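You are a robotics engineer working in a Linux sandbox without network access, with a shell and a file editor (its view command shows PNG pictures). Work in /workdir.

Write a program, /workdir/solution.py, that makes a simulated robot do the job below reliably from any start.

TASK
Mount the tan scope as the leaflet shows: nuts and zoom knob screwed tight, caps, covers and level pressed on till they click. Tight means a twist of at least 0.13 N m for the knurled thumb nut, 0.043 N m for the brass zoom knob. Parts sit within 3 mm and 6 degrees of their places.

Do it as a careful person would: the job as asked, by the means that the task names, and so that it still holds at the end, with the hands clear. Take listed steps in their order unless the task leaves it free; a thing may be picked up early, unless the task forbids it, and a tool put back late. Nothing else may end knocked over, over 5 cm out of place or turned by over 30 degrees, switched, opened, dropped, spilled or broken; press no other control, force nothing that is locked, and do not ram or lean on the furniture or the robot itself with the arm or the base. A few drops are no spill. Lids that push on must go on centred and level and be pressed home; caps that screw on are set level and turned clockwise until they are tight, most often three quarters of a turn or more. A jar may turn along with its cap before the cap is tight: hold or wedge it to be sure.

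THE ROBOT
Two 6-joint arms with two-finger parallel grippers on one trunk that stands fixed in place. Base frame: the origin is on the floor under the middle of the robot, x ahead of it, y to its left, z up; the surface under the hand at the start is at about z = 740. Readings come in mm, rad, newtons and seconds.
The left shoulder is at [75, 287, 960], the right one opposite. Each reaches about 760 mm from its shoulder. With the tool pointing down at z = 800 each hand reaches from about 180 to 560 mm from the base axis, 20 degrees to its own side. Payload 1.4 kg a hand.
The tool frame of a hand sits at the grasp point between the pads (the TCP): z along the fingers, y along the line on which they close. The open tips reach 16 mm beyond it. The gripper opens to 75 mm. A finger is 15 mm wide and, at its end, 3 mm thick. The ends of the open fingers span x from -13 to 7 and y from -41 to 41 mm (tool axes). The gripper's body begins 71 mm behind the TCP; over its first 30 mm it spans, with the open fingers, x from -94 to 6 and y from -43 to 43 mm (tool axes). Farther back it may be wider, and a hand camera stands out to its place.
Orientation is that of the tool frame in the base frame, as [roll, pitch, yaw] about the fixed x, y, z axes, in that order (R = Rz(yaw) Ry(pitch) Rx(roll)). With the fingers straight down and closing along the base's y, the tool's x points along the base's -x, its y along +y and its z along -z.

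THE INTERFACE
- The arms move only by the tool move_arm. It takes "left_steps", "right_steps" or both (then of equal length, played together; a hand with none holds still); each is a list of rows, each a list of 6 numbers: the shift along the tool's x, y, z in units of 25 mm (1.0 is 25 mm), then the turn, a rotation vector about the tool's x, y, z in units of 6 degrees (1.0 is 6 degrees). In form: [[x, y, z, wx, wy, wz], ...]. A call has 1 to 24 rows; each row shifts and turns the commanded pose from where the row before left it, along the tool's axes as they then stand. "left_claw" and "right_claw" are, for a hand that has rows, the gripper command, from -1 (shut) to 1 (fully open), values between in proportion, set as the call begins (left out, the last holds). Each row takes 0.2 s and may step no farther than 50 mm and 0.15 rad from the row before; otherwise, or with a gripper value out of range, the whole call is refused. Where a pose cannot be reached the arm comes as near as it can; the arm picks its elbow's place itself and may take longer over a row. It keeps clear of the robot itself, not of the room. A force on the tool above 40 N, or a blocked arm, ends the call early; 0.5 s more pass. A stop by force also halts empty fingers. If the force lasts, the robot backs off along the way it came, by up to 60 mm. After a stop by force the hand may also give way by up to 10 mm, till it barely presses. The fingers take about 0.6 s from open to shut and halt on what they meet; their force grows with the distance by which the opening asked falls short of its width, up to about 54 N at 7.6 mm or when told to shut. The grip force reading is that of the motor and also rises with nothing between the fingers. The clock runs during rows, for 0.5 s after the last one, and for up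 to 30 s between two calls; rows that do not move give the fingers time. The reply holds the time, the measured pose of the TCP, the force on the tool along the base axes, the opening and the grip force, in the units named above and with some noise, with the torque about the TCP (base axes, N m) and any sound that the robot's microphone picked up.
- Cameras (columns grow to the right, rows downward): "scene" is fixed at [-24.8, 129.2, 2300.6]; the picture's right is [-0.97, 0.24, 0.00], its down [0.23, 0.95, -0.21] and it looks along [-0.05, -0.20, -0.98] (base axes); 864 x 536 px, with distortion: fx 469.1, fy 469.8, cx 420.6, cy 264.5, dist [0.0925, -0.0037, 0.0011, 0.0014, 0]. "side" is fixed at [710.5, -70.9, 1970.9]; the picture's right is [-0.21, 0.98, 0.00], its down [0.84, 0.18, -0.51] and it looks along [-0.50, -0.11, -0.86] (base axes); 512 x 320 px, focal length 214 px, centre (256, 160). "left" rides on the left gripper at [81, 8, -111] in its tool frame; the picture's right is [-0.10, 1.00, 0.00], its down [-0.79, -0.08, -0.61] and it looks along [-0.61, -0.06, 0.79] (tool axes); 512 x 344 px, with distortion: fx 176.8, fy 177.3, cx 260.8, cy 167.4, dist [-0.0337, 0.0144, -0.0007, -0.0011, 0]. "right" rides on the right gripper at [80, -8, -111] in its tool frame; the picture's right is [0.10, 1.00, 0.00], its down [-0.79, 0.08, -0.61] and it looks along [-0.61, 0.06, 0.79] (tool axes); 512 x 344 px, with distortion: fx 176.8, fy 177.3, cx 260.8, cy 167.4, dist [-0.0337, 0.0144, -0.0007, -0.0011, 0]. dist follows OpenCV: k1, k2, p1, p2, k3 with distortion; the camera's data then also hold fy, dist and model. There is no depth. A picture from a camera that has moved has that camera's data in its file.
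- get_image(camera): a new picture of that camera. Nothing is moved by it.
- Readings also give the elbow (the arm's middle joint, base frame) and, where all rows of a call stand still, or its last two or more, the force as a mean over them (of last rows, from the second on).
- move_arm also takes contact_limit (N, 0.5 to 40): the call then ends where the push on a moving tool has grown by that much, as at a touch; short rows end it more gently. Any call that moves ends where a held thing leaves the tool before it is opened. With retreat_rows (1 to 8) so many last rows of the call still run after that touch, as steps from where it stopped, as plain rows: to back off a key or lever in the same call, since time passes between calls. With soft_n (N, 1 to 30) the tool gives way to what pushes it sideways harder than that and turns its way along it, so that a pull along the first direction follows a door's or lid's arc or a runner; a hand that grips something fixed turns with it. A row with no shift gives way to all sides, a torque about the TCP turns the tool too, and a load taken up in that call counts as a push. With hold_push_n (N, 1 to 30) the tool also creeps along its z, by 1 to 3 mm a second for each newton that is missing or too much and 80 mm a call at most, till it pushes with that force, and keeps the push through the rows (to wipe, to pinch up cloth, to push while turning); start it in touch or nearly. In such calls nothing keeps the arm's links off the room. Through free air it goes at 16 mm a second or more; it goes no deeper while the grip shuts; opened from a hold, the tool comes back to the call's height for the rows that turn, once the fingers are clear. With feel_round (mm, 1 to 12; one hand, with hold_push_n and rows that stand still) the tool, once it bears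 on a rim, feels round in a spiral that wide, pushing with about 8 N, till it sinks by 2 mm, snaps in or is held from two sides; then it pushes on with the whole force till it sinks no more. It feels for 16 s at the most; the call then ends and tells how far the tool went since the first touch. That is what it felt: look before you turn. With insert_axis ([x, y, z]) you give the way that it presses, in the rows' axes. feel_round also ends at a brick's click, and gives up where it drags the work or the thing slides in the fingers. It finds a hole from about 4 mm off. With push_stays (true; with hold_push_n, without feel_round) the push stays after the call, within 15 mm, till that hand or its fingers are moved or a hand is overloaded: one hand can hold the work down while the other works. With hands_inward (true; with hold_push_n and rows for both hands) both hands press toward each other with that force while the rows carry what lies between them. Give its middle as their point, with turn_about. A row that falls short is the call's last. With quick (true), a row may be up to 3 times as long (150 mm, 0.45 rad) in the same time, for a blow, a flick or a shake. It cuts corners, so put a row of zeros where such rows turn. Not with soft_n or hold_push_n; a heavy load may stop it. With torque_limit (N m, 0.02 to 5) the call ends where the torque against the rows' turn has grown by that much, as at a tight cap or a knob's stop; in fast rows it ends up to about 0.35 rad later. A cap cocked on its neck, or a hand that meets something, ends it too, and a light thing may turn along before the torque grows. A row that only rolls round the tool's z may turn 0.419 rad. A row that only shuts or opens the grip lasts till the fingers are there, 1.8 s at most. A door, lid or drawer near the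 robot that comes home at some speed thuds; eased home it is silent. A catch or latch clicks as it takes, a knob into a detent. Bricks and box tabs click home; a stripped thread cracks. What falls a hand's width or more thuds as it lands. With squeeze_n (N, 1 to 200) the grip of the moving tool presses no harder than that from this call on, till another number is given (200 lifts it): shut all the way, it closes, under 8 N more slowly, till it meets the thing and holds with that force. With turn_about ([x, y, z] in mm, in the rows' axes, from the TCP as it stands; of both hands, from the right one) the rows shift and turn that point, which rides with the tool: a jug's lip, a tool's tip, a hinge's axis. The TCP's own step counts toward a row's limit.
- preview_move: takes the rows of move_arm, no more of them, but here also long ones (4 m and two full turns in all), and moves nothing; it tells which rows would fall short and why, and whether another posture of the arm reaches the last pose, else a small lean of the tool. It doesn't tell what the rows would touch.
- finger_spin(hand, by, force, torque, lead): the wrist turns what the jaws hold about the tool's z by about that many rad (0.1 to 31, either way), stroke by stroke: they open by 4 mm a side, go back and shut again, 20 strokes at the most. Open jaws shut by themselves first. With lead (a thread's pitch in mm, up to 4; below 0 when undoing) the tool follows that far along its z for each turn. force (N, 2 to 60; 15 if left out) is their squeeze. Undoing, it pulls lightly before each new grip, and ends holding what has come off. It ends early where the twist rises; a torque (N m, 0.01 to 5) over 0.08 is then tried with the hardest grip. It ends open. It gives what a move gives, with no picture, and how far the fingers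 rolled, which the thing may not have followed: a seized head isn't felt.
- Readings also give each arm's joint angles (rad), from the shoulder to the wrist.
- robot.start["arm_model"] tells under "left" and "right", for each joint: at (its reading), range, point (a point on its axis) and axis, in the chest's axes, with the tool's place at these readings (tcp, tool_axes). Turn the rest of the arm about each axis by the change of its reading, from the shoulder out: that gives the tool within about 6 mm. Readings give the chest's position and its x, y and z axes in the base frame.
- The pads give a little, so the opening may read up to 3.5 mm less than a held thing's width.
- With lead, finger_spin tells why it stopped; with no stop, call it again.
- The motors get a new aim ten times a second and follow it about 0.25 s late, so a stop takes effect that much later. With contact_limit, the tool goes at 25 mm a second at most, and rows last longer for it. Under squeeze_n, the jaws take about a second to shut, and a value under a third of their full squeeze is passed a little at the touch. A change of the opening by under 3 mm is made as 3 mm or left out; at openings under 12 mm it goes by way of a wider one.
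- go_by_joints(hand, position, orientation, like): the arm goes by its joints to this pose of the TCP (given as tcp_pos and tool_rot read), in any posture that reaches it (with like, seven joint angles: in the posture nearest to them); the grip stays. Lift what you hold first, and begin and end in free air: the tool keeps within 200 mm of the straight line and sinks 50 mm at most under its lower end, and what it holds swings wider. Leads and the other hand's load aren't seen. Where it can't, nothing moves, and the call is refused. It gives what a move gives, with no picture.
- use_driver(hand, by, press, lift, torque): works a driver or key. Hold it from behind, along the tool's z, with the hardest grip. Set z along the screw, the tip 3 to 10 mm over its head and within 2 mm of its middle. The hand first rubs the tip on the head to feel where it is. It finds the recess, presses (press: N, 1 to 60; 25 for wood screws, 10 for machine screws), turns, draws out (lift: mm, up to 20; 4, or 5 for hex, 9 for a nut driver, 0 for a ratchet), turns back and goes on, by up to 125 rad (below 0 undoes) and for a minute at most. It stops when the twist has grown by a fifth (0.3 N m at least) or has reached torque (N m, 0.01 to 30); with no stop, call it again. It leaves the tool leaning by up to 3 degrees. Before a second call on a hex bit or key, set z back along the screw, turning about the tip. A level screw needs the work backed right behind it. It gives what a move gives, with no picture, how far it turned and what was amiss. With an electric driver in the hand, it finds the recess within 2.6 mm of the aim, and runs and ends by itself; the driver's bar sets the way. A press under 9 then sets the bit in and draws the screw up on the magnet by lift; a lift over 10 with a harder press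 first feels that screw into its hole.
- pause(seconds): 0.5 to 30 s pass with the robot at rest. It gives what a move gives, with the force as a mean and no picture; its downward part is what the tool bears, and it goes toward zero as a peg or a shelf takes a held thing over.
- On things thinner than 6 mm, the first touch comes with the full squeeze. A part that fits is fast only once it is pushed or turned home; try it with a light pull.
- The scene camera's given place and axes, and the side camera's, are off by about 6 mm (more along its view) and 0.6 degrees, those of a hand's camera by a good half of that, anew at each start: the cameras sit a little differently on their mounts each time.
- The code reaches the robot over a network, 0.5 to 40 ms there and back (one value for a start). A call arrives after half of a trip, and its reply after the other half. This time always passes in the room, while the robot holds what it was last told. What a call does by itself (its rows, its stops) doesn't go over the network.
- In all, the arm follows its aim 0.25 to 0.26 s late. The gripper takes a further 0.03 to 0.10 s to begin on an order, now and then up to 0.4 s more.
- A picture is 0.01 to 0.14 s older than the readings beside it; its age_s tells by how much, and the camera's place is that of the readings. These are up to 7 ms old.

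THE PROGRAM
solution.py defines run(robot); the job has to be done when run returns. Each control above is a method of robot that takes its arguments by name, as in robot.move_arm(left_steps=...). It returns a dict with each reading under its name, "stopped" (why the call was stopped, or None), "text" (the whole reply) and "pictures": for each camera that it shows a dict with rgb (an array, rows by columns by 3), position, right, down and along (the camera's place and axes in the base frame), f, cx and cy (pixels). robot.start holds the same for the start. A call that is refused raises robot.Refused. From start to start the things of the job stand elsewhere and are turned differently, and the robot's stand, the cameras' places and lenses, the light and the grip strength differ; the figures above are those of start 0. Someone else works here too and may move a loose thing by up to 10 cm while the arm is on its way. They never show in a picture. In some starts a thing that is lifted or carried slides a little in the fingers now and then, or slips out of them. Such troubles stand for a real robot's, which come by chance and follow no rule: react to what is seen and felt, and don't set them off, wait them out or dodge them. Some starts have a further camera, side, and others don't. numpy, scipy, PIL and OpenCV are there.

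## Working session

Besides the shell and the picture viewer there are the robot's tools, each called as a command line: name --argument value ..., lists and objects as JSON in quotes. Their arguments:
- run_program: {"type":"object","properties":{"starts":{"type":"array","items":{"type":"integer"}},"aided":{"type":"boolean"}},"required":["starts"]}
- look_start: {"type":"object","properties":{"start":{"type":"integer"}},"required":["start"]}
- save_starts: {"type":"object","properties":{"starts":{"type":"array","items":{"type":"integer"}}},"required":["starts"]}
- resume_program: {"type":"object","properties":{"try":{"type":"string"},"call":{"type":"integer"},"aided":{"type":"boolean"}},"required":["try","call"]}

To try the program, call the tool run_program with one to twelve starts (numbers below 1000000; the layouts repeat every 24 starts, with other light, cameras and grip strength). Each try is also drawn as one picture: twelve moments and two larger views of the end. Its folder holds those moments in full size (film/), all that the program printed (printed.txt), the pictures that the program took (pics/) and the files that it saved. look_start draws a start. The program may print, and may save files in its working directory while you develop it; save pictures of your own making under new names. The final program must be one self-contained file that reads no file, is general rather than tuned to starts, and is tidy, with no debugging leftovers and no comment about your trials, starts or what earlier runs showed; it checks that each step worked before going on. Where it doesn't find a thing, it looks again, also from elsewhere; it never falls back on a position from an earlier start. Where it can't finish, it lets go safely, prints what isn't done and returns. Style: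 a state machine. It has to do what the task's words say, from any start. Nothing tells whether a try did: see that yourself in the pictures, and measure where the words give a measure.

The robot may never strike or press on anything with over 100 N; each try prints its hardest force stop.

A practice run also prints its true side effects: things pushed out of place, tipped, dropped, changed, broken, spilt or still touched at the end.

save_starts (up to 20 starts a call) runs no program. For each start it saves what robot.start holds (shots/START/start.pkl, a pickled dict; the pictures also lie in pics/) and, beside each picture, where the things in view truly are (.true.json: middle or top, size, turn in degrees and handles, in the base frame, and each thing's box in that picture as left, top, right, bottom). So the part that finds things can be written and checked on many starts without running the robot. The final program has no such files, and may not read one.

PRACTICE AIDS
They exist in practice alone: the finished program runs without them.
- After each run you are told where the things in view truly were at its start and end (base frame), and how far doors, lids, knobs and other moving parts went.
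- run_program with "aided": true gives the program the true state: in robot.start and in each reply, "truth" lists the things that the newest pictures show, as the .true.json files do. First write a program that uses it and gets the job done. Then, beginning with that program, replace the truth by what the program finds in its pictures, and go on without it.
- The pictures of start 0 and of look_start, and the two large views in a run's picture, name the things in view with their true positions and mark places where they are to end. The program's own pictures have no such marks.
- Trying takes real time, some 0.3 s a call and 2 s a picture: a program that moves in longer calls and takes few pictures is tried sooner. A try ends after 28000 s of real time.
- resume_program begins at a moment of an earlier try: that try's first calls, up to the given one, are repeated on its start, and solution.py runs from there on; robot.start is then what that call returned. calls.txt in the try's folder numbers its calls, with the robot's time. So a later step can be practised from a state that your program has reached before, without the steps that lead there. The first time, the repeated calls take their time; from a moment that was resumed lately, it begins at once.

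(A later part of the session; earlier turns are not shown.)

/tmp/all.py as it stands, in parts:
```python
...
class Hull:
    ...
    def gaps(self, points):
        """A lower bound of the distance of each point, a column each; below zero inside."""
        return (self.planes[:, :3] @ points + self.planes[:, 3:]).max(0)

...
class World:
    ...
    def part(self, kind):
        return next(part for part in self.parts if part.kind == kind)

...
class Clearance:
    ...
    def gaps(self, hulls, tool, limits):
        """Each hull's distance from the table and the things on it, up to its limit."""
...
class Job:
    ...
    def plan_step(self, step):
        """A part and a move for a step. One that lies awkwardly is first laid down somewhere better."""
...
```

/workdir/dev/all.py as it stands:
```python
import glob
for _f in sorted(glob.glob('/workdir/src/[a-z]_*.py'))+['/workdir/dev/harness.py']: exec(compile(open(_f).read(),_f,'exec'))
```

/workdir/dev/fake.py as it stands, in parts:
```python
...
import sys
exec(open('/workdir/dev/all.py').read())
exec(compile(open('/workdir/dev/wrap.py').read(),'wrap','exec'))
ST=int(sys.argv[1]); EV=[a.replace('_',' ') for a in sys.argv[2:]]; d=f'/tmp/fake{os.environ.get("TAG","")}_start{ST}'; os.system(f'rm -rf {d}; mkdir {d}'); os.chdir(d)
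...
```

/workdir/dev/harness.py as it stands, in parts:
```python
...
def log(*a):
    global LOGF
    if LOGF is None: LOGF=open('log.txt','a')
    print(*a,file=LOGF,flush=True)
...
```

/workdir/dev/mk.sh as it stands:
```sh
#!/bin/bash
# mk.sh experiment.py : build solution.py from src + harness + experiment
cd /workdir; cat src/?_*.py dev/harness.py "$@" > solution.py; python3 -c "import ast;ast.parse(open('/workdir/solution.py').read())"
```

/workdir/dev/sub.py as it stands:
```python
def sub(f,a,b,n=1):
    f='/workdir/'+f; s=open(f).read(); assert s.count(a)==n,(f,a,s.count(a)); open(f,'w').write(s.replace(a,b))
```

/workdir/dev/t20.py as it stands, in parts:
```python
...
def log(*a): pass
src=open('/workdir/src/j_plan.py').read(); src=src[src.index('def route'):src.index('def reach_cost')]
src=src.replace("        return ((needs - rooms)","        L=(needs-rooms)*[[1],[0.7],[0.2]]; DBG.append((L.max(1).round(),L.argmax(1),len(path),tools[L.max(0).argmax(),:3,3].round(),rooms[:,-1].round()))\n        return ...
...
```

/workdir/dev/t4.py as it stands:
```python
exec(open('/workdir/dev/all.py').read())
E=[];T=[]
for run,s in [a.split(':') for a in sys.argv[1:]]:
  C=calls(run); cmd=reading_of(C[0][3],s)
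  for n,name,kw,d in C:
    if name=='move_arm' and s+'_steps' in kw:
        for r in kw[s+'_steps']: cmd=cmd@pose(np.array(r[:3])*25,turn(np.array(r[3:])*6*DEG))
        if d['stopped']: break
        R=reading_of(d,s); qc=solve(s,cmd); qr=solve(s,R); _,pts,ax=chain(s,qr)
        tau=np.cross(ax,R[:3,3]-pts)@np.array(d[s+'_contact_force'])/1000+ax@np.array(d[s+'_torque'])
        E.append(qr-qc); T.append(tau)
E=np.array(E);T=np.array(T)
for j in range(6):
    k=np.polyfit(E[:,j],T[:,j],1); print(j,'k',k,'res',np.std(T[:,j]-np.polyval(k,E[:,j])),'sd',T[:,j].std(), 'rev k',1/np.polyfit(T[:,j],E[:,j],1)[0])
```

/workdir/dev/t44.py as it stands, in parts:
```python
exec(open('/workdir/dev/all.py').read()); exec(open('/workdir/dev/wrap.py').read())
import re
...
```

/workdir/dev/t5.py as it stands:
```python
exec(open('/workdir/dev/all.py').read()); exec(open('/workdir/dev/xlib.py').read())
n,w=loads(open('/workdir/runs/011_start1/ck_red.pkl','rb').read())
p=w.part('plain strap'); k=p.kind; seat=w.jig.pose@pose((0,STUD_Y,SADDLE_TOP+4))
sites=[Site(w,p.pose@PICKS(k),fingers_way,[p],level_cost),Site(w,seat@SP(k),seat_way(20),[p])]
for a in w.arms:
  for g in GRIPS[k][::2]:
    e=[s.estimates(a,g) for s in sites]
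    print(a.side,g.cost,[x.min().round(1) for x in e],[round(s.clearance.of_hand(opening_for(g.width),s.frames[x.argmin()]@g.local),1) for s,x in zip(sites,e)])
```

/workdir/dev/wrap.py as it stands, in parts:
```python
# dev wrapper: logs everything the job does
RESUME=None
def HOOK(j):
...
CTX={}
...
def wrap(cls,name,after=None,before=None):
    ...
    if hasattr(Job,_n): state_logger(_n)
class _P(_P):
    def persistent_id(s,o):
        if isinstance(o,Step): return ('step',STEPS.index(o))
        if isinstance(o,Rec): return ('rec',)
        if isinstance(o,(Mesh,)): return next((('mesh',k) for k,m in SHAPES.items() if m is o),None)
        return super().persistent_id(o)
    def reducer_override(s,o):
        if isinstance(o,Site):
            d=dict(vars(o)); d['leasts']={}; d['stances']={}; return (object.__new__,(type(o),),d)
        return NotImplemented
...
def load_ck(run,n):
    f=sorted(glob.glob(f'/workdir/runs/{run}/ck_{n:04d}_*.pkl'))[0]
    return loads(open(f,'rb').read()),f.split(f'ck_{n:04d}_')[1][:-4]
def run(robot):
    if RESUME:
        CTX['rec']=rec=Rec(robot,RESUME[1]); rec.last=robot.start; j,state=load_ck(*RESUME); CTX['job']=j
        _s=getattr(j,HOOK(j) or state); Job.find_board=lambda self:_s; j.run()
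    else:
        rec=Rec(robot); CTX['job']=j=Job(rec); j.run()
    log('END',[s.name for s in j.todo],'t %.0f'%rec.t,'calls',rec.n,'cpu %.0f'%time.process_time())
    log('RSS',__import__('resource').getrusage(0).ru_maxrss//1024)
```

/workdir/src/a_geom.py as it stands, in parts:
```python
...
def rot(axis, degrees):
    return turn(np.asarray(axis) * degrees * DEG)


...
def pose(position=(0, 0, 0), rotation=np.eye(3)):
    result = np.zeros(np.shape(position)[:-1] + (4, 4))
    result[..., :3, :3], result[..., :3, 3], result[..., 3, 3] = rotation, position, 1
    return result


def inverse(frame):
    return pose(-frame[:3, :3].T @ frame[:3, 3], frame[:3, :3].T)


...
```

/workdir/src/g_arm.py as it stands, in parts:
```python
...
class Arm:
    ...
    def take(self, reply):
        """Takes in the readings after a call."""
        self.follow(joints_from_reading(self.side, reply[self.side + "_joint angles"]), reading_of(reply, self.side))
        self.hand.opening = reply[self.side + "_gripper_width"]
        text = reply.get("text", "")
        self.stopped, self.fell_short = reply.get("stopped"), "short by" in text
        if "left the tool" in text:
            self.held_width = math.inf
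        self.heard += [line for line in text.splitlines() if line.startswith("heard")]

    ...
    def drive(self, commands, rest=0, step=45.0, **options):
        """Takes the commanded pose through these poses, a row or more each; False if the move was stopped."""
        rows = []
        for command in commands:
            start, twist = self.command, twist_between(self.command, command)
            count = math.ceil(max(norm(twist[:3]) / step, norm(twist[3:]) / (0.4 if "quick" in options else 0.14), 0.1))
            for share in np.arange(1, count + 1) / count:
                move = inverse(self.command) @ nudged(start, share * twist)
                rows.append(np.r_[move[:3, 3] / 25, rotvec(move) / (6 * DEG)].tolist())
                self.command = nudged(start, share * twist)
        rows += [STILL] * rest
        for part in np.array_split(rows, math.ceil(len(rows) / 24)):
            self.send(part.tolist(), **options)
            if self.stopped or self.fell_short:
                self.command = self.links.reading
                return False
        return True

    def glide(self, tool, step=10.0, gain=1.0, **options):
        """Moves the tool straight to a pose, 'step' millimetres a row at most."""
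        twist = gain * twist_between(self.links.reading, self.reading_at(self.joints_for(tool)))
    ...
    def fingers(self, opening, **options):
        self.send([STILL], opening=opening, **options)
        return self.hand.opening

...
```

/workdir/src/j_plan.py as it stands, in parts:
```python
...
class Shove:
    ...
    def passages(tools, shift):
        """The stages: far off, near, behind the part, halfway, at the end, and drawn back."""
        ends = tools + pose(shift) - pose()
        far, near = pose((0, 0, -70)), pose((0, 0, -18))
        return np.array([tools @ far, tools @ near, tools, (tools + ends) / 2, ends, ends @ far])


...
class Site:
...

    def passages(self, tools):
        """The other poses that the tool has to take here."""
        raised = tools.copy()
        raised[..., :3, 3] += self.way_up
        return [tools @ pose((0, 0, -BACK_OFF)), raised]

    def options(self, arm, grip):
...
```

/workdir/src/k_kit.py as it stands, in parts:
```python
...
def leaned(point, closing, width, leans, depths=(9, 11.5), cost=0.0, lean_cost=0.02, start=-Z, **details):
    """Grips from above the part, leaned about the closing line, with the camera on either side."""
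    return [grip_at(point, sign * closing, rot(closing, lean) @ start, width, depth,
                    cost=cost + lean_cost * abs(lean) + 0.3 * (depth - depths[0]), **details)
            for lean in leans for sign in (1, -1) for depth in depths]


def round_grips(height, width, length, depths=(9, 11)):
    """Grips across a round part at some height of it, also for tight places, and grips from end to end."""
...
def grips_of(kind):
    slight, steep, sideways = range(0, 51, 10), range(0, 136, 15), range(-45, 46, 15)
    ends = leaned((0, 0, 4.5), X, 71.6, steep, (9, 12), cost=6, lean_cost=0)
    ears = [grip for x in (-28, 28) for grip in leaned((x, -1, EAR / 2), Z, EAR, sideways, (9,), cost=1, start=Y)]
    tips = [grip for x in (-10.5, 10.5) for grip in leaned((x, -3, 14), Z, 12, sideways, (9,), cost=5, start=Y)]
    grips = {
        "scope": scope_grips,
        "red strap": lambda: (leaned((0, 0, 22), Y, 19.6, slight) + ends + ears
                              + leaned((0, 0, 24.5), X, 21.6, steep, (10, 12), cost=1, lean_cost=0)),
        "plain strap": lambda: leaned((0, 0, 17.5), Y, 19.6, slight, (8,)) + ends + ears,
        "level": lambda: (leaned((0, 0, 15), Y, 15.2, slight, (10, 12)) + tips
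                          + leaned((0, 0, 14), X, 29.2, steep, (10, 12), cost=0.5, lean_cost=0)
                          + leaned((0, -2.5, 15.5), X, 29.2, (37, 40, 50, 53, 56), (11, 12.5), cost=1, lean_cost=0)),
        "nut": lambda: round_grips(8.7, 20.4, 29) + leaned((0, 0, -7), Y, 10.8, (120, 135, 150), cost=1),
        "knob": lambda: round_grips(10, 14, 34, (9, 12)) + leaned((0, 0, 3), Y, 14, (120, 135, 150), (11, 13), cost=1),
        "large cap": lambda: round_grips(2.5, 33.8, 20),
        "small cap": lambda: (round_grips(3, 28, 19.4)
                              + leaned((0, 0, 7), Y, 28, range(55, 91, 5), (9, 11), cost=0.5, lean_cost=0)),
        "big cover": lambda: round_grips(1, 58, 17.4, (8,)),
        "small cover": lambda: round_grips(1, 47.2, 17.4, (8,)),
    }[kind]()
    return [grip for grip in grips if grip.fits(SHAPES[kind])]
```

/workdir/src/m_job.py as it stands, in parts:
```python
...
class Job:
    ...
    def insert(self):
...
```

```bash
cd /workdir; export OMP_NUM_THREADS=1; python3 - <<'E'
import sys; sys.path.insert(0,'dev')
from sub import sub
sub('src/g_arm.py','''        if "left the tool" in text:
            self.held_width = math.inf
''','')
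sub('src/g_arm.py','''                self.command = self.links.reading
                return False
''','''                self.command = self.links.reading
                if self.stopped and self.held:
                    # A stop may halt fingers that have just lost their part.
                    self.fingers(0)
                return False
''')
sub('dev/wrap.py',"RESUME=None","RESUME=('030_start105',1246)")
E
grep -n '\.stopped' src/*.py; dev/mk.sh dev/wrap.py; grep -n "STATE insert small cover" -B12 runs/030_start105/log.txt | cut -c1-160 | tail -8; sed -n '1244,1248p' runs/030_start105/calls.txt
```

```text
src/g_arm.py:59:        self.stopped, self.fell_short = reply.get("stopped"), "short by" in text
src/g_arm.py:112:            if self.stopped or self.fell_short:
src/g_arm.py:114:                if self.stopped and self.held:
1381-STATE assist small cover call 1236 t 1726 cpu 176
1382-  brace_pose right (array([ -4.,  -4., 115.]), array([ 0.25,  0.26, -0.93]), array([-0.97,  0.  , -0.26])) 0.0s
1383-   look 1238 right [-0.5 0.3 0.3|-0.0 -0.1 0.2] jig:0.61/264 board:0.94/60 scope:0.66/180 red strap:0.64/59 plain strap:0.80/40 nut:0.71/30 nut:0.60/27 nut
1384-   settle 0.7 in 2 trim [-0.4 -0.1 -0.7|-0.1 -0.0 0.2]
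1385-   look 1241 right [-0.1 -0.3 -0.1|-0.0 -0.0 0.0] jig:0.60/280 board:0.92/55 scope:0.62/191 red strap:0.60/60 plain strap:0.76/36 nut:0.65/33 nut:0.68/33 n
1386-   settle 1.4 in 1 trim [-0.1 0.1 -1.0|-0.1 -0.2 0.3]
1387-  braced [-2.8 -0.4 -2.1|0.5 0.4 0.4] F [-1.4 -3.1 23.7]
1388:STATE insert small cover call 1246 t 1738 cpu 177
1244 1736.0 s move_arm
1245 1737.3 s move_arm
1246 1738.4 s move_arm
1247 1739.3 s move_arm
1248 1740.0 s move_arm
```

resume_program --try "030_start105" --call 1246 --aided true

```text
start 105: the program ran to its end; ended at 1846 s after 92 calls; force stops 0; side effects: none; picture: runs/033_start105/film.png
truly, at the start (base frame, mm): tan scope middle [490.0, 185.0, 789.0], turned -90.0 degrees; plain ring strap middle [559.0, -472.0, 750.0], turned 1.0 degrees; ring strap with red seat middle [276.0, -288.0, 765.0], turned -142.0 degrees; knurled thumb nut middle [498.0, -101.0, 762.0], turned 50.0 degrees; knurled thumb nut middle [287.0, -149.0, 762.0], turned 75.0 degrees; knurled thumb nut middle [302.0, -30.0, 762.0], turned 41.0 degrees; knurled thumb nut middle [258.0, -353.0, 762.0], turned 99.0 degrees; red spirit level middle [402.0, -274.0, 761.0], turned 95.0 degrees; brass zoom knob middle [360.0, -400.0, 776.0], turned -90.0 degrees; large turret cap middle [239.0, 168.0, 762.0], turned 162.0 degrees; small turret cap middle [310.0, 251.0, 766.0], turned -90.0 degrees; big lens cover middle [306.0, -194.0, 781.0], turned 0.0 degrees; small lens cover middle [321.0, 334.0, 775.0], turned 0.0 degrees; scope mount jig middle [380.0, -30.0, 789.0], turned -90.0 degrees; green work board middle [380.0, -30.0, 761.0], turned -90.0 degrees
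truly, at the end (base frame, mm): tan scope middle [379.0, -31.0, 815.0], turned -90.0 degrees; plain ring strap middle [379.0, 23.0, 821.0], turned -90.0 degrees; ring strap with red seat middle [380.0, -82.0, 824.0], turned -89.0 degrees; knurled thumb nut middle [351.0, -82.0, 832.0], turned 17.0 degrees; knurled thumb nut middle [350.0, 22.0, 832.0], turned -162.0 degrees; knurled thumb nut middle [408.0, 23.0, 832.0], turned 99.0 degrees; knurled thumb nut middle [409.0, -81.0, 832.0], turned 128.0 degrees; red spirit level middle [380.0, -82.0, 842.0], turned 90.0 degrees; brass zoom knob middle [378.0, 61.0, 852.0], turned -49.0 degrees; large turret cap middle [379.0, -31.0, 841.0], turned -68.0 degrees; small turret cap middle [350.0, -31.0, 811.0], turned -90.0 degrees; big lens cover middle [381.0, -191.0, 811.0], turned 0.0 degrees; small lens cover middle [378.0, 129.0, 811.0], turned 0.0 degrees; brass rod guide middle [515.0, 495.0, 767.0], turned -90.0 degrees; patch tin middle [515.0, 590.0, 767.0], turned -90.0 degrees; yellow spout cap middle [610.0, 515.0, 772.0], turned -90.0 degrees
```

```bash
cd /workdir; grep -v 'judge\|settle' runs/033_start105/log.txt | cut -c1-170 | head -60
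```

```text
STATE insert small cover call 1246 t 1738 cpu 2
   look 1249 left [-0.1 0.0 0.1|-0.0 -0.0 0.0] board:0.84/38 scope:0.25/39 small cover:0.71/82 jig [-1.9 -0.4 0.8|-0.1 -0.2 0.7] 0.2s
    held [-0.6 -0.0 -1.4|0.0 0.2 0.0] bel [ -4.3 176.7  60.8] true [ -4 178  60] y1 t91
   cmd 1250 h 15.8 f 0 off [-0.6 -0.  15.2] rot [ 0.3 -0.  -0.1] F [-1. -1.  2.] bel [ -4.8 173.8  60.5] true [ -4 175  60] y1 t91
   cmd 1251 h 13.5 f 0 off [ 0.1 -0.6 14.1] rot [0.3 0.  0.1] F [ 0.  0. -1.] bel [ -4.1 172.7  61. ] true [ -4 173  60] y1 t91
   cmd 1252 h 11.2 f 0 off [-0.3 -1.  11.9] rot [ 0.2  0.1 -0.2] F [0. 0. 1.] bel [ -4.4 170.5  61.5] true [ -4 172  61] y1 t91
   cmd 1253 h 9.0 f 0 off [ 0.2 -0.8 11.7] rot [ 0.3  0.1 -0.1] F [-2.  0.  2.] bel [ -3.9 170.3  61.2] true [ -4 171  61] y1 t91
   cmd 1254 h 6.7 f 0 off [-0.2 -0.9 11.2] rot [0.9 0.1 0.1] F [-2. -1.  3.] bel [ -4.4 169.8  61.4] true [ -4 171  61] y0 t90
   cmd 1255 h 4.4 f 0 off [-0.1 -0.8 10.9] rot [1.3 0.2 0.4] F [-2. -1.  3.] bel [ -4.2 169.5  61.3] true [ -4 171  61] y0 t90
   cmd 1256 h 9.9 f 5 off [0.  0.1 8.9] rot [ 0.1  0.3 -0.4] F [-0.  1.  1.] bel [ -4.1 167.4  60.4] true [ -3 171  60] y0 t91
   cmd 1257 h 7.9 f 0 off [-0.4 -0.8 11.4] rot [0.8 0.  0.3] F [ 1.  1. -0.] bel [ -4.6 170.   61.2] true [ -4 171  60] y1 t90
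   look 1258 left [-0.1 -0.0 0.0|0.0 0.0 0.0] board:0.89/39 scope:0.24/36 small cover:0.73/80 jig [-1.9 -0.4 0.8|-0.1 -0.2 0.7] 0.2s
    held [-0.6 -0.0 -1.5|0.0 0.2 0.1] bel [ -4.8 170.   61.3] true [ -4 171  60] y1 t90
   cmd 1259 h 16.0 f 0 off [-1.4  0.8 17.6] rot [0.4 0.2 0.1] F [ 0.  1. -1.] bel [ -5.7 176.2  59.7] true [ -6 176  59] y0 t91
   cmd 1260 h 5.5 f 0 off [-1.  -1.  10.9] rot [1.1 0.2 0.3] F [-1. -1.  3.] bel [ -5.1 169.5  61.5] true [ -5 171  61] y1 t90
   cmd 1261 h 16.0 f 0 off [ 0.2 -1.  18.3] rot [0.4 0.2 0.1] F [ 0.  1. -1.] bel [ -4.1 176.9  61.5] true [ -4 177  61] y0 t91
   cmd 1262 h 5.5 f 0 off [ 0.5 -0.7 11.4] rot [1.  0.2 0.3] F [-1. -1.  4.] bel [ -3.7 169.9  61.2] true [ -3 171  61] y1 t90
   cmd 1263 h 16.0 f 0 off [ 1.8  1.7 18.2] rot [0.5 0.4 0.1] F [ 0.  1. -1.] bel [ -2.4 176.8  58.7] true [ -3 177  58] y0 t91
   cmd 1264 h 5.5 f 0 off [ 1.3  0.3 11.1] rot [ 1.1 -0.   0.2] F [-1. -0.  2.] bel [ -2.9 169.7  60.1] true [ -3 171  60] y0 t90
   cmd 1265 h 16.0 f 0 off [-1.  -0.8 18.4] rot [ 0.5 -0.   0.2] F [ 1.  3. -1.] bel [ -5.3 177.   61.3] true [ -5 177  60] y1 t91
   cmd 1266 h 5.5 f 0 off [-0.5 -0.9 11.2] rot [1.3 0.2 0.6] F [-1. -0.  4.] bel [ -4.7 169.8  61.4] true [ -4 171  61] y1 t90
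   cmd 1267 h 16.0 f 0 off [ 3.  -1.7 17.2] rot [0.6 0.1 0.2] F [ 1.  1. -2.] bel [ -1.3 175.8  62.1] true [ -1 176  61] y1 t91
   cmd 1268 h 5.5 f 0 off [ 2.4 -1.7 11.2] rot [1.3 0.2 0.4] F [0. 1. 4.] bel [ -1.7 169.8  62.1] true [ -2 171  62] y1 t90
   cmd 1269 h 16.0 f 0 off [ 1.   2.1 18.4] rot [ 0.6 -0.   0.2] F [ 0.  1. -1.] bel [ -3.2 177.   58.4] true [ -4 177  58] y1 t91
   cmd 1270 h 5.5 f 0 off [1.4 1.1 7.3] rot [ 0.4 -0.   0.1] F [-1. -1.  1.] bel [ -2.7 165.9  59.4] true [ -2 167  59] y1 t91
   cmd 1271 h 4.9 f 0 off [1.4 1.  7.5] rot [ 0.4 -0.   0.1] F [ 1. -0.  1.] bel [ -2.8 166.1  59.5] true [ -2 167  59] y1 t91
   cmd 1272 h 2.5 f 0 off [0.7 1.4 4.7] rot [ 0.3 -0.   0.1] F [-1. -1.  1.] bel [ -3.4 163.3  59.1] true [ -3 164  59] y1 t91
   cmd 1273 h 0.1 f 0 off [0.7 1.  3.8] rot [ 0.5 -0.1  0.3] F [-2. -2.  3.] bel [ -3.4 162.4  59.5] true [ -3 164  59] y1 t91
   cmd 1274 h -2.2 f 0 off [0.2 0.8 3. ] rot [ 0.7 -0.3  0.7] F [-3. -2.  6.] bel [ -3.9 161.6  59.7] true [ -3 163  59] y1 t91
   cmd 1275 h 2.0 f 7 off [ 0.5  1.3 -0.8] rot [-0.5  0.3 -0.5] F [-3. -0.  4.] bel [ -3.5 157.8  59.2] true [ -3 162  59] y1 t91
   cmd 1276 h -1.8 f 10 off [-0.1  1.3 -1.5] rot [-0.3  0.3  0.5] F [-5. -5. 12.] bel [ -4.1 157.1  59.1] true [ -3 162  60] y2 t91
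   cmd 1277 h -2.0 f 13 off [-0.2  1.  -2.9] rot [-0.4  0.4  0.7] F [-6. -3. 18.] bel [ -4.3 155.7  59.5] true [ -3 161  60] y2 t91
   cmd 1278 h -2.0 f 16 off [-0.3  1.3 -3.6] rot [-0.5  0.6  0.8] F [-5. -5. 16.] bel [ -4.3 155.   59.2] true [ -3 161  60] y2 t91
   cmd 1279 h -2.0 f 19 off [-0.2  1.1 -4.8] rot [-0.8  0.4  1. ] F [-8. -4. 19.] bel [ -4.3 153.8  59.4] true [ -3 161  60] y2 t91
   cmd 1280 h -2.0 f 22 off [-0.2  1.1 -5.6] rot [-0.9  0.5  0.4] F [-9. -3. 23.] bel [ -4.2 153.   59.3] true [ -3 161  60] y2 t91
   cmd 1281 h -2.0 f 25 off [-0.3  0.5 -7.1] rot [-1.1  0.7 -0.1] F [-3. -0. 19.] bel [ -4.3 151.5  59.9] true [ -3 161  60] y1 t91
   ! 1282 left  ['heard: snap']
   cmd 1282 h -2.0 f 25 off [-0.5  1.6 -7.9] rot [-1.3  1.5 -0.3] F [ 1. -2. 23.] bel [ -4.5 150.7  58.8] true [ -3 160  59] y1 t91
  ENTER small cover True aim [-0.  0.] h -7.9
STATE release small cover call 1282 t 1773 cpu 3
   fingers 1283 60.2 -> 60.2 0.1
   look 1285 left [0.6 3.6 -0.8|0.5 0.0 0.3] jig:0.21/64 board:0.64/27 scope:0.26/81 plain strap:0.46/39 nut:0.29/22 nut:0.49/12 knob:0.51/42 large cap:0.50/19 small cove
  released small cover bel [ -3.9 157.2  60.5] true [ -2 159  59] y0 t90
STATE choose level call 1287 t 1783 cpu 4
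  plan level [  21. -245.   -0.] right Seat cost 3.1 (0.6 1.3 1.2) w 15.2 take z,x [-0.02 -0.01 -1.  ] [-1.   -0.04  0.02] leave [-0.01 -0.   -1.  ] [-1.    0.02  0.01] 0
STATE approach level call 1287 t 1783 cpu 4
   look 1290 right [-0.6 1.0 0.0|0.2 -0.1 0.0] jig:0.60/150 board:0.96/90 stands:0.76/86 scope:0.83/51 red strap:0.77/45 nut:0.50/51 big cover:0.88/132 level:0.90/86 hand
  confirm level True True bel [  21.3 -244.9    9.8] true [  22 -244    9] y95 t0 0.4s
STATE grasp level call 1290 t 1790 cpu 5
   look 1292 right [0.2 -0.8 -0.2|0.0 -0.1 -0.0] jig:0.51/118 board:0.96/72 stands:0.81/96 scope:0.79/51 red strap:0.60/15 nut:0.50/26 big cover:0.85/158 level:0.87/92 ha
   fingers 1296 0 -> 15.0 55.2
   look 1298 right [-0.2 0.1 -0.3|0.0 -0.0 0.1] jig:0.61/144 board:0.96/89 stands:0.80/87 scope:0.80/55 red strap:0.74/33 nut:0.57/38 big cover:0.89/136 level:0.73/70 jig
    held [1.2 -0.0 0.3|0.0 0.0 -0.4] bel [  19.9 -245.    38.3] true [  21 -243   38] y94 t0
STATE carry level call 1298 t 1797 cpu 6
   look 1300 right [-0.7 0.5 -0.1|-0.2 -0.1 0.1] jig:0.66/204 board:0.88/90 stands:0.79/54 scope:0.63/173 red strap:0.65/31 plain strap:0.75/46 nut:0.69/30 nut:0.73/31 nu
    held [1.3 -0.0 0.3|0.1 -0.1 -0.5] bel [ -3.8 -52.7 113.2] true [ -3 -52 114] y91 t1
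STATE assist level call 1300 t 1800 cpu 6
   vantage ('left', array([341.,  52., 910.]), array([ 0.75, -0.43, -0.5 ])) 0.1s
STATE insert level call 1301 t 1804 cpu 6
   look 1305 right [0.6 -0.7 -0.3|0.0 0.1 -0.0] jig:0.60/217 board:0.89/87 stands:0.81/54 scope:0.62/179 red strap:0.75/43 plain strap:0.68/50 nut:0.53/33 nut:0.71/37 nut
```

```bash
cd /workdir; export OMP_NUM_THREADS=1; sed -i "s/^RESUME=.*/RESUME=None/" dev/wrap.py; (python3 dev/fake.py 5 > /tmp/fake.out 2>&1 &) ; cat > /tmp/t3.py <<'E'
exec(open('/workdir/dev/all.py').read())
import os,subprocess
os.chdir('/tmp')
src=open('/workdir/dev/wrap.py').read()
exec(src[src.index('class _P(_P)'):src.index('def run(robot)')]); CTX={}
for f in sorted(glob.glob('/workdir/runs/030*/log.txt')):
  for n in [int(l.split()[5]) for l in open(f) if l.startswith('STATE choose small cap')][:3]:
    run=f.split('/')[-2]; j,_=load_ck(run,n)
    plan=j.plan_step(j.todo[0])
    if not plan: print(run,n,None); continue
    part,m=plan; t=m.leave.tool; s=''
    if isinstance(m.site,Seat):
        g=m.site.clearance.gaps(m.grip.hulls,t,[25]*10); s='gaps %.1f %.1f'%(g[2:4].min(),g[4:6].min())+' z %s x %s'%(t[:3,2].round(2),t[:3,0].round(2))
    print(run[4:],n,m.arm.side,type(m.site).__name__,'%.1f'%m.cost,'h',m.grip.point[2],s)
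E
python3 /tmp/t3.py; awk 'length>120{print FILENAME": "FNR}' src/*.py
```

```text
start100 951 left Seat 7.5 h 7.0 gaps 5.3 5.1 z [ 0.42  0.01 -0.91] x [-0.91 -0.02 -0.42]
start100 981 right Seat 3.5 h 3.0 gaps 9.1 5.1 z [ 0.64  0.01 -0.77] x [-0.77 -0.01 -0.64]
start101 939 left Seat 7.7 h 7.0 gaps 5.5 5.1 z [ 0.42 -0.   -0.91] x [-0.91  0.01 -0.42]
start101 972 right Seat 3.6 h 3.0 gaps 9.1 5.1 z [ 0.64 -0.   -0.77] x [-0.77  0.01 -0.64]
start103 846 left Site 11.5 h 0.0 
start103 873 left Seat 5.8 h 7.0 gaps 6.8 5.2 z [ 0.41  0.32 -0.85] x [ 0.91 -0.12  0.39]
start104 823 left Site 12.0 h 0.0 
start104 851 left Seat 6.5 h 7.0 gaps 3.3 3.8 z [ 0.34  0.   -0.94] x [-0.94 -0.01 -0.34]
start105 961 left Site 11.2 h 0.0 
start105 985 left Seat 5.9 h 7.0 gaps 5.3 5.1 z [ 0.41 -0.01 -0.91] x [-0.91  0.02 -0.41]
start105 1065 left Seat 10.4 h 7.0 gaps 5.6 5.1 z [ 0.41 -0.01 -0.91] x [-0.91  0.02 -0.41]
start106 877 left Site 11.1 h 0.0 
start106 903 left Seat 5.5 h 7.0 gaps 7.4 5.2 z [ 0.25  0.02 -0.97] x [0.97 0.06 0.25]
start107 1213 left Seat 8.9 h 7.0 gaps 5.3 5.1 z [ 0.42 -0.02 -0.91] x [-0.91  0.02 -0.42]
start107 1245 right Seat 3.5 h 3.0 gaps 9.1 5.1 z [ 0.64 -0.02 -0.77] x [-0.77  0.02 -0.64]
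start108 1007 left Site 9.4 h 0.0 
start108 1036 right Seat 4.2 h 3.0 gaps 9.4 5.1 z [ 0.64 -0.   -0.77] x [-0.77  0.   -0.64]
start110 883 left Site 10.2 h 0.0 
start110 913 left Seat 4.3 h 7.0 gaps 8.0 5.2 z [ 0.25  0.01 -0.97] x [0.97 0.02 0.25]
start111 952 left Site 9.2 h 0.0 
start111 984 right Seat 3.5 h 3.0 gaps 9.8 5.1 z [ 0.64  0.02 -0.77] x [-0.77 -0.03 -0.64]
```

```bash
cd /workdir; export OMP_NUM_THREADS=1; python3 - <<'E'
import sys; sys.path.insert(0,'dev')
from sub import sub
sub('src/k_kit.py','''(round_grips(3, 28, 19.4)
                              + leaned((0, 0, 7), Y, 28, range(55, 91, 5), (9, 11), cost=0.5, lean_cost=0)),''',
'''(round_grips(5, 28, 19.4)
                              + leaned((0, 0, 7), Y, 28, range(65, 91, 5), (9, 11), cost=2, lean_cost=0)),''')
E
python3 /tmp/t3.py; tail -3 /tmp/fake.out
```

```text
start100 951 left Seat 9.0 h 7.0 gaps 5.3 5.1 z [ 0.42  0.01 -0.91] x [-0.91 -0.02 -0.42]
start100 981 right Seat 3.5 h 5.0 gaps 10.8 5.0 z [ 0.64  0.01 -0.77] x [-0.77 -0.01 -0.64]
start101 939 left Seat 9.2 h 7.0 gaps 5.5 5.1 z [ 0.42 -0.   -0.91] x [-0.91  0.01 -0.42]
start101 972 right Seat 3.8 h 5.0 gaps 10.9 5.0 z [ 0.64 -0.   -0.77] x [-0.77  0.01 -0.64]
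start103 846 left Site 11.6 h 0.0 
start103 873 left Seat 5.9 h 5.0 gaps 8.2 4.9 z [ 0.49  0.31 -0.82] x [ 0.87 -0.15  0.47]
start104 823 left Site 13.5 h 0.0 
start104 851 left Seat 8.0 h 7.0 gaps 3.3 3.8 z [ 0.34  0.   -0.94] x [-0.94 -0.01 -0.34]
start105 961 left Site 12.7 h 0.0 
start105 985 left Seat 7.4 h 7.0 gaps 5.3 5.1 z [ 0.41 -0.01 -0.91] x [-0.91  0.02 -0.41]
start105 1065 left Seat 11.7 h 5.0 gaps 2.5 2.1 z [ 0.33 -0.01 -0.94] x [-0.94  0.02 -0.33]
start106 877 left Site 11.4 h 0.0 
start106 903 left Seat 5.9 h 5.0 gaps 7.6 5.2 z [ 0.33  0.02 -0.94] x [0.94 0.06 0.33]
start107 1213 left Site 9.1 h 0.0 
start107 1245 right Seat 3.5 h 5.0 gaps 10.8 5.0 z [ 0.64 -0.02 -0.77] x [-0.77  0.02 -0.64]
start108 1007 left Site 9.3 h 0.0 
start108 1036 right Seat 4.2 h 5.0 gaps 6.4 5.1 z [ 0.5  -0.   -0.87] x [-0.87  0.   -0.5 ]
start110 883 left Site 10.1 h 5.0 
start110 913 left Seat 4.5 h 5.0 gaps 8.2 5.2 z [ 0.34  0.01 -0.94] x [0.94 0.02 0.34]
start111 952 left Site 9.2 h 0.0 
start111 984 right Seat 3.5 h 5.0 gaps 10.6 5.0 z [ 0.64  0.02 -0.77] x [-0.77 -0.03 -0.64]
/workdir/dev/fake.py:21: RuntimeWarning: invalid value encountered in sin
  im=im*np.where(mat==MATERIAL['hole'],1+.9*nor[:,2]**2+.8*np.sin(dep*1.3),1)[:,None]
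```

```bash
cd /workdir; export OMP_NUM_THREADS=1; python3 - <<'E'
import sys; sys.path.insert(0,'dev')
from sub import sub
sub('src/j_plan.py','''    def passages(self, tools):
        twist = self.seat @ pose(rotation=rot(Z, -self.step.twist)) @ inverse(self.seat)
        return super().passages(tools) + ([twist @ tools] if self.step.twist else [])
''','''    def passages(self, tools):
        """Also twisted, for a thread; and a little deeper, where the hand flexes under a push from the side."""
        moves = [pose(rotation=rot(Z, -self.step.twist))] if self.step.twist else []
        moves += [pose((0, 0, -2))] if self.step.braces else []
        return super().passages(tools) + [self.seat @ move @ inverse(self.seat) @ tools for move in moves]
''')
E
python3 /tmp/t3.py; sed 's/STATE choose small cap/STATE choose small cover/; s/split()\[5\]/split()[5]/' /tmp/t3.py > /tmp/t4.py; sed 's/STATE choose small cap/STATE choose big cover/' /tmp/t3.py > /tmp/t5.py; python3 /tmp/t4.py | cut -c1-100; python3 /tmp/t5.py | cut -c1-100; grep -h "plan .* cover" runs/030*/log.txt | awk '{printf "%s %s ", $2,$(NF>10?9:9)}' ; grep -h "plan .* cover" runs/030*/log.txt | grep -o 'cost [0-9.]*' | tr '\n' ' '; tail -2 /tmp/fake.out
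```

```text
start100 951 left Site 9.2 h 0.0 
start100 981 right Seat 3.5 h 5.0 gaps 10.8 5.0 z [ 0.64  0.01 -0.77] x [-0.77 -0.01 -0.64]
start101 939 left Site 9.3 h 0.0 
start101 972 right Seat 3.8 h 5.0 gaps 10.9 5.0 z [ 0.64 -0.   -0.77] x [-0.77  0.01 -0.64]
start103 846 left Site 12.2 h 0.0 
start103 873 left Seat 6.8 h 5.0 gaps 8.2 5.1 z [ 0.49  0.31 -0.82] x [ 0.87 -0.15  0.47]
start104 823 left Site 14.5 h 0.0 
start104 851 left Seat 8.9 h 7.0 gaps 4.7 4.6 z [ 0.42  0.   -0.91] x [-0.91 -0.01 -0.42]
start105 961 left Site 14.0 h 0.0 
start105 985 left Seat 8.6 h 7.0 gaps 5.3 5.1 z [ 0.41 -0.01 -0.91] x [-0.91  0.02 -0.41]
start105 1065 left Seat 12.7 h 7.0 gaps 5.6 5.1 z [ 0.41 -0.01 -0.91] x [-0.91  0.02 -0.41]
start106 877 left Site 11.9 h 0.0 
start106 903 left Seat 6.3 h 5.0 gaps 8.4 5.1 z [ 0.33  0.02 -0.94] x [0.94 0.06 0.33]
start107 1213 left Site 9.1 h 0.0 
start107 1245 right Seat 3.5 h 5.0 gaps 10.8 5.0 z [ 0.64 -0.02 -0.77] x [-0.77  0.02 -0.64]
start108 1007 left Site 9.7 h 0.0 
start108 1036 right Seat 4.4 h 5.0 gaps 10.6 5.0 z [ 0.64 -0.   -0.77] x [-0.77  0.   -0.64]
start110 883 left Site 10.6 h 5.0 
start110 913 left Seat 4.9 h 5.0 gaps 8.2 5.2 z [ 0.34  0.01 -0.94] x [0.94 0.02 0.34]
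start111 952 left Site 9.2 h 0.0 
start111 984 right Seat 3.5 h 5.0 gaps 10.6 5.0 z [ 0.64  0.02 -0.77] x [-0.77 -0.03 -0.64]
start100 1130 left Seat 3.6 h 1.0 gaps 7.2 2.8 z [ 0.76  0.01 -0.65] x [-0.02  1.   -0.  ]
start100 1148 left Seat 4.0 h 1.0 gaps 8.9 2.7 z [ 0.22 -0.76 -0.6 ] x [ 0.25  0.64 -0.72]
start101 1131 left Seat 3.6 h 1.0 gaps 7.2 2.8 z [ 0.64 -0.   -0.77] x [0.01 1.   0.  ]
start103 983 left Seat 3.5 h 1.0 gaps 7.2 2.8 z [ 0.76  0.02 -0.65] x [-0.03  1.   -0.  ]
start104 1128 left Seat 4.5 h 1.0 gaps 7.2 2.8 z [ 0.64  0.   -0.77] x [-0.01  1.   -0.  ]
start105 1224 left Seat 3.6 h 1.0 gaps 7.2 2.8 z [ 0.64 -0.01 -0.77] x [ 0.02  1.   -0.  ]
start106 1020 left Seat 3.7 h 1.0 gaps 7.2 2.8 z [ 0.76  0.05 -0.65] x [-0.06  1.    0.  ]
start107 1342 left Seat 3.6 h 1.0 gaps 7.3 2.8 z [ 0.86 -0.02 -0.5 ] x [ 0.03  1.   -0.  ]
start108 1132 left Seat 3.9 h 1.0 gaps 7.2 2.8 z [ 0.64 -0.   -0.77] x [0. 1. 0.]
start110 1013 left Seat 3.6 h 1.0 gaps 7.2 2.8 z [ 0.76  0.01 -0.65] x [-0.02  1.    0.  ]
start111 1095 left Seat 3.6 h 1.0 gaps 7.7 2.8 z [ 0.94  0.03 -0.35] x [-0.04  1.   -0.01]
start100 1024 right Seat 4.1 h 1.0 gaps 7.6 3.3 z [ 0.28  0.5  -0.82] x [ 0.18 -0.86 -0.47]
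start100 1063 right Seat 4.0 h 1.0 gaps 8.6 3.2 z [ 0.54  0.78 -0.33] x [ 0.67 -0.63 -0.39]
start101 1019 right Seat 4.1 h 1.0 gaps 7.6 3.3 z [ 0.3   0.5  -0.81] x [ 0.16 -0.87 -0.47]
start103 925 right Seat 4.2 h 1.0 gaps 7.6 3.4 z [ 0.33  0.18 -0.93] x [ 0.09 -0.98 -0.16]
start104 895 right Seat 3.8 h 1.0 gaps 9.0 3.2 z [ 0.21  0.77 -0.61] x [ 0.26 -0.64 -0.72]
start105 1173 right Seat 4.1 h 1.0 gaps 7.9 3.3 z [ 0.27  0.64 -0.72] x [ 0.2  -0.77 -0.61]
start106 962 right Seat 4.2 h 1.0 gaps 7.6 3.4 z [ 0.32  0.2  -0.93] x [ 0.12 -0.98 -0.17]
start107 1292 right Seat 4.3 h 1.0 gaps 7.9 3.3 z [ 0.28  0.63 -0.72] x [ 0.2  -0.77 -0.6 ]
start108 1080 right Seat 3.8 h 1.0 gaps 9.0 3.2 z [ 0.22  0.77 -0.6 ] x [ 0.26 -0.64 -0.72]
start110 963 right Seat 4.2 h 1.0 gaps 7.6 3.4 z [ 0.33  0.18 -0.93] x [ 0.07 -0.98 -0.16]
start111 1038 right Seat 4.5 h 1.0 gaps 7.5 3.3 z [ 0.31  0.35 -0.89] x [ 0.15 -0.94 -0.32]
big Seat big Seat small cost small Seat big Seat small cost big Seat small cost big Seat small cost big Seat small cost big Seat small cost big Seat small cost big Seat small cost big Seat small cost big Seat small cost cost 4.1 cost 4.0 cost 3.6 cost 3.9 cost 4.1 cost 3.6 cost 4.2 cost 3.5 cost 3.8 cost 4.5 cost 4.1 cost 3.6 cost 4.2 cost 3.7 cost 4.3 cost 3.6 cost 3.8 cost 3.9 cost 4.2 cost 3.6 cost 4.5 cost 3.6 /workdir/dev/fake.py:21: RuntimeWarning: invalid value encountered in sin
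  im=im*np.where(mat==MATERIAL['hole'],1+.9*nor[:,2]**2+.8*np.sin(dep*1.3),1)[:,None]
```

```bash
cd /workdir; export OMP_NUM_THREADS=1; for i in $(seq 40); do pgrep -f dev/fake.py >/dev/null || break; sleep 3; done; tail -4 /tmp/fake.out | cut -c1-200; grep -c CRASH /tmp/fake_start5/log.txt; grep 'TROUBLE\|END' /tmp/fake_start5/log.txt | cut -c1-120 | uniq -c | tail -8; awk 'length>120{print FILENAME": "FNR}' src/*.py; cat src/?_*.py > solution.py; cp solution.py bak/final_2.py; cp -r src bak/src_11; diff bak/final_1.py solution.py
```

```text
/workdir/dev/fake.py:21: RuntimeWarning: invalid value encountered in sin
  im=im*np.where(mat==MATERIAL['hole'],1+.9*nor[:,2]**2+.8*np.sin(dep*1.3),1)[:,None]
0
      1 END [] t 1034 calls 828 cpu 118
1262a1263,1265
>                 if self.stopped and self.held:
>                     # A stop may halt fingers that have just lost their part.
>                     self.fingers(0)
2149,2150c2152,2155
<         twist = self.seat @ pose(rotation=rot(Z, -self.step.twist)) @ inverse(self.seat)
<         return super().passages(tools) + ([twist @ tools] if self.step.twist else [])
---
>         """Also twisted, for a thread; and a little deeper, where the hand flexes under a push from the side."""
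>         moves = [pose(rotation=rot(Z, -self.step.twist))] if self.step.twist else []
>         moves += [pose((0, 0, -2))] if self.step.braces else []
>         return super().passages(tools) + [self.seat @ move @ inverse(self.seat) @ tools for move in moves]
2341,2342c2346,2347
<         "small cap": lambda: (round_grips(2.5, 28, 19.4)
<                               + leaned((0, 0, 5.5), Y, 28, range(60, 91, 5), (9, 11), cost=1, lean_cost=0)),
---
>         "small cap": lambda: (round_grips(5, 28, 19.4)
>                               + leaned((0, 0, 7), Y, 28, range(65, 91, 5), (9, 11), cost=2, lean_cost=0)),
2355a2361,2362
> # Forces and twists to press with. A twist to and fro breaks the friction of a part that sits a little cocked.
> PRESSES = [(force, 0) for force in range(7, 26, 3)] + [(25, 2), (25, -2), (25, 2), (28, -2), (28, 2), (28, 0)]
2458c2465
<         for force in range(7, 32, 3):
---
>         for force, self.twist in PRESSES:
2463a2471
>         self.twist = 0
2519a2528,2530
>             if step.braces and not inside:
>                 # Each press in vain shifts the work, so the next one gets another grip.
>                 raise Trouble("the %s doesn't click" % step.name)
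3037c3048
<         """Lets go. A part that hasn't been felt to hold has to be seen in its place."""
---
>         """Lets go. A part that has neither clicked nor caught on its thread has to be seen in its place."""
3044,3046c3055,3056
<         if step.snaps or descent.fast:
<             in_place = not descent.came_undone()
<         else:
---
>         in_place = descent.clicked() if step.snaps else descent.fast
>         if not in_place and not descent.came_undone():
3053a3064,3065
>         if step.snaps and not descent.clicked():
>             print("Sits fast, but no click was heard:", step.name)
```

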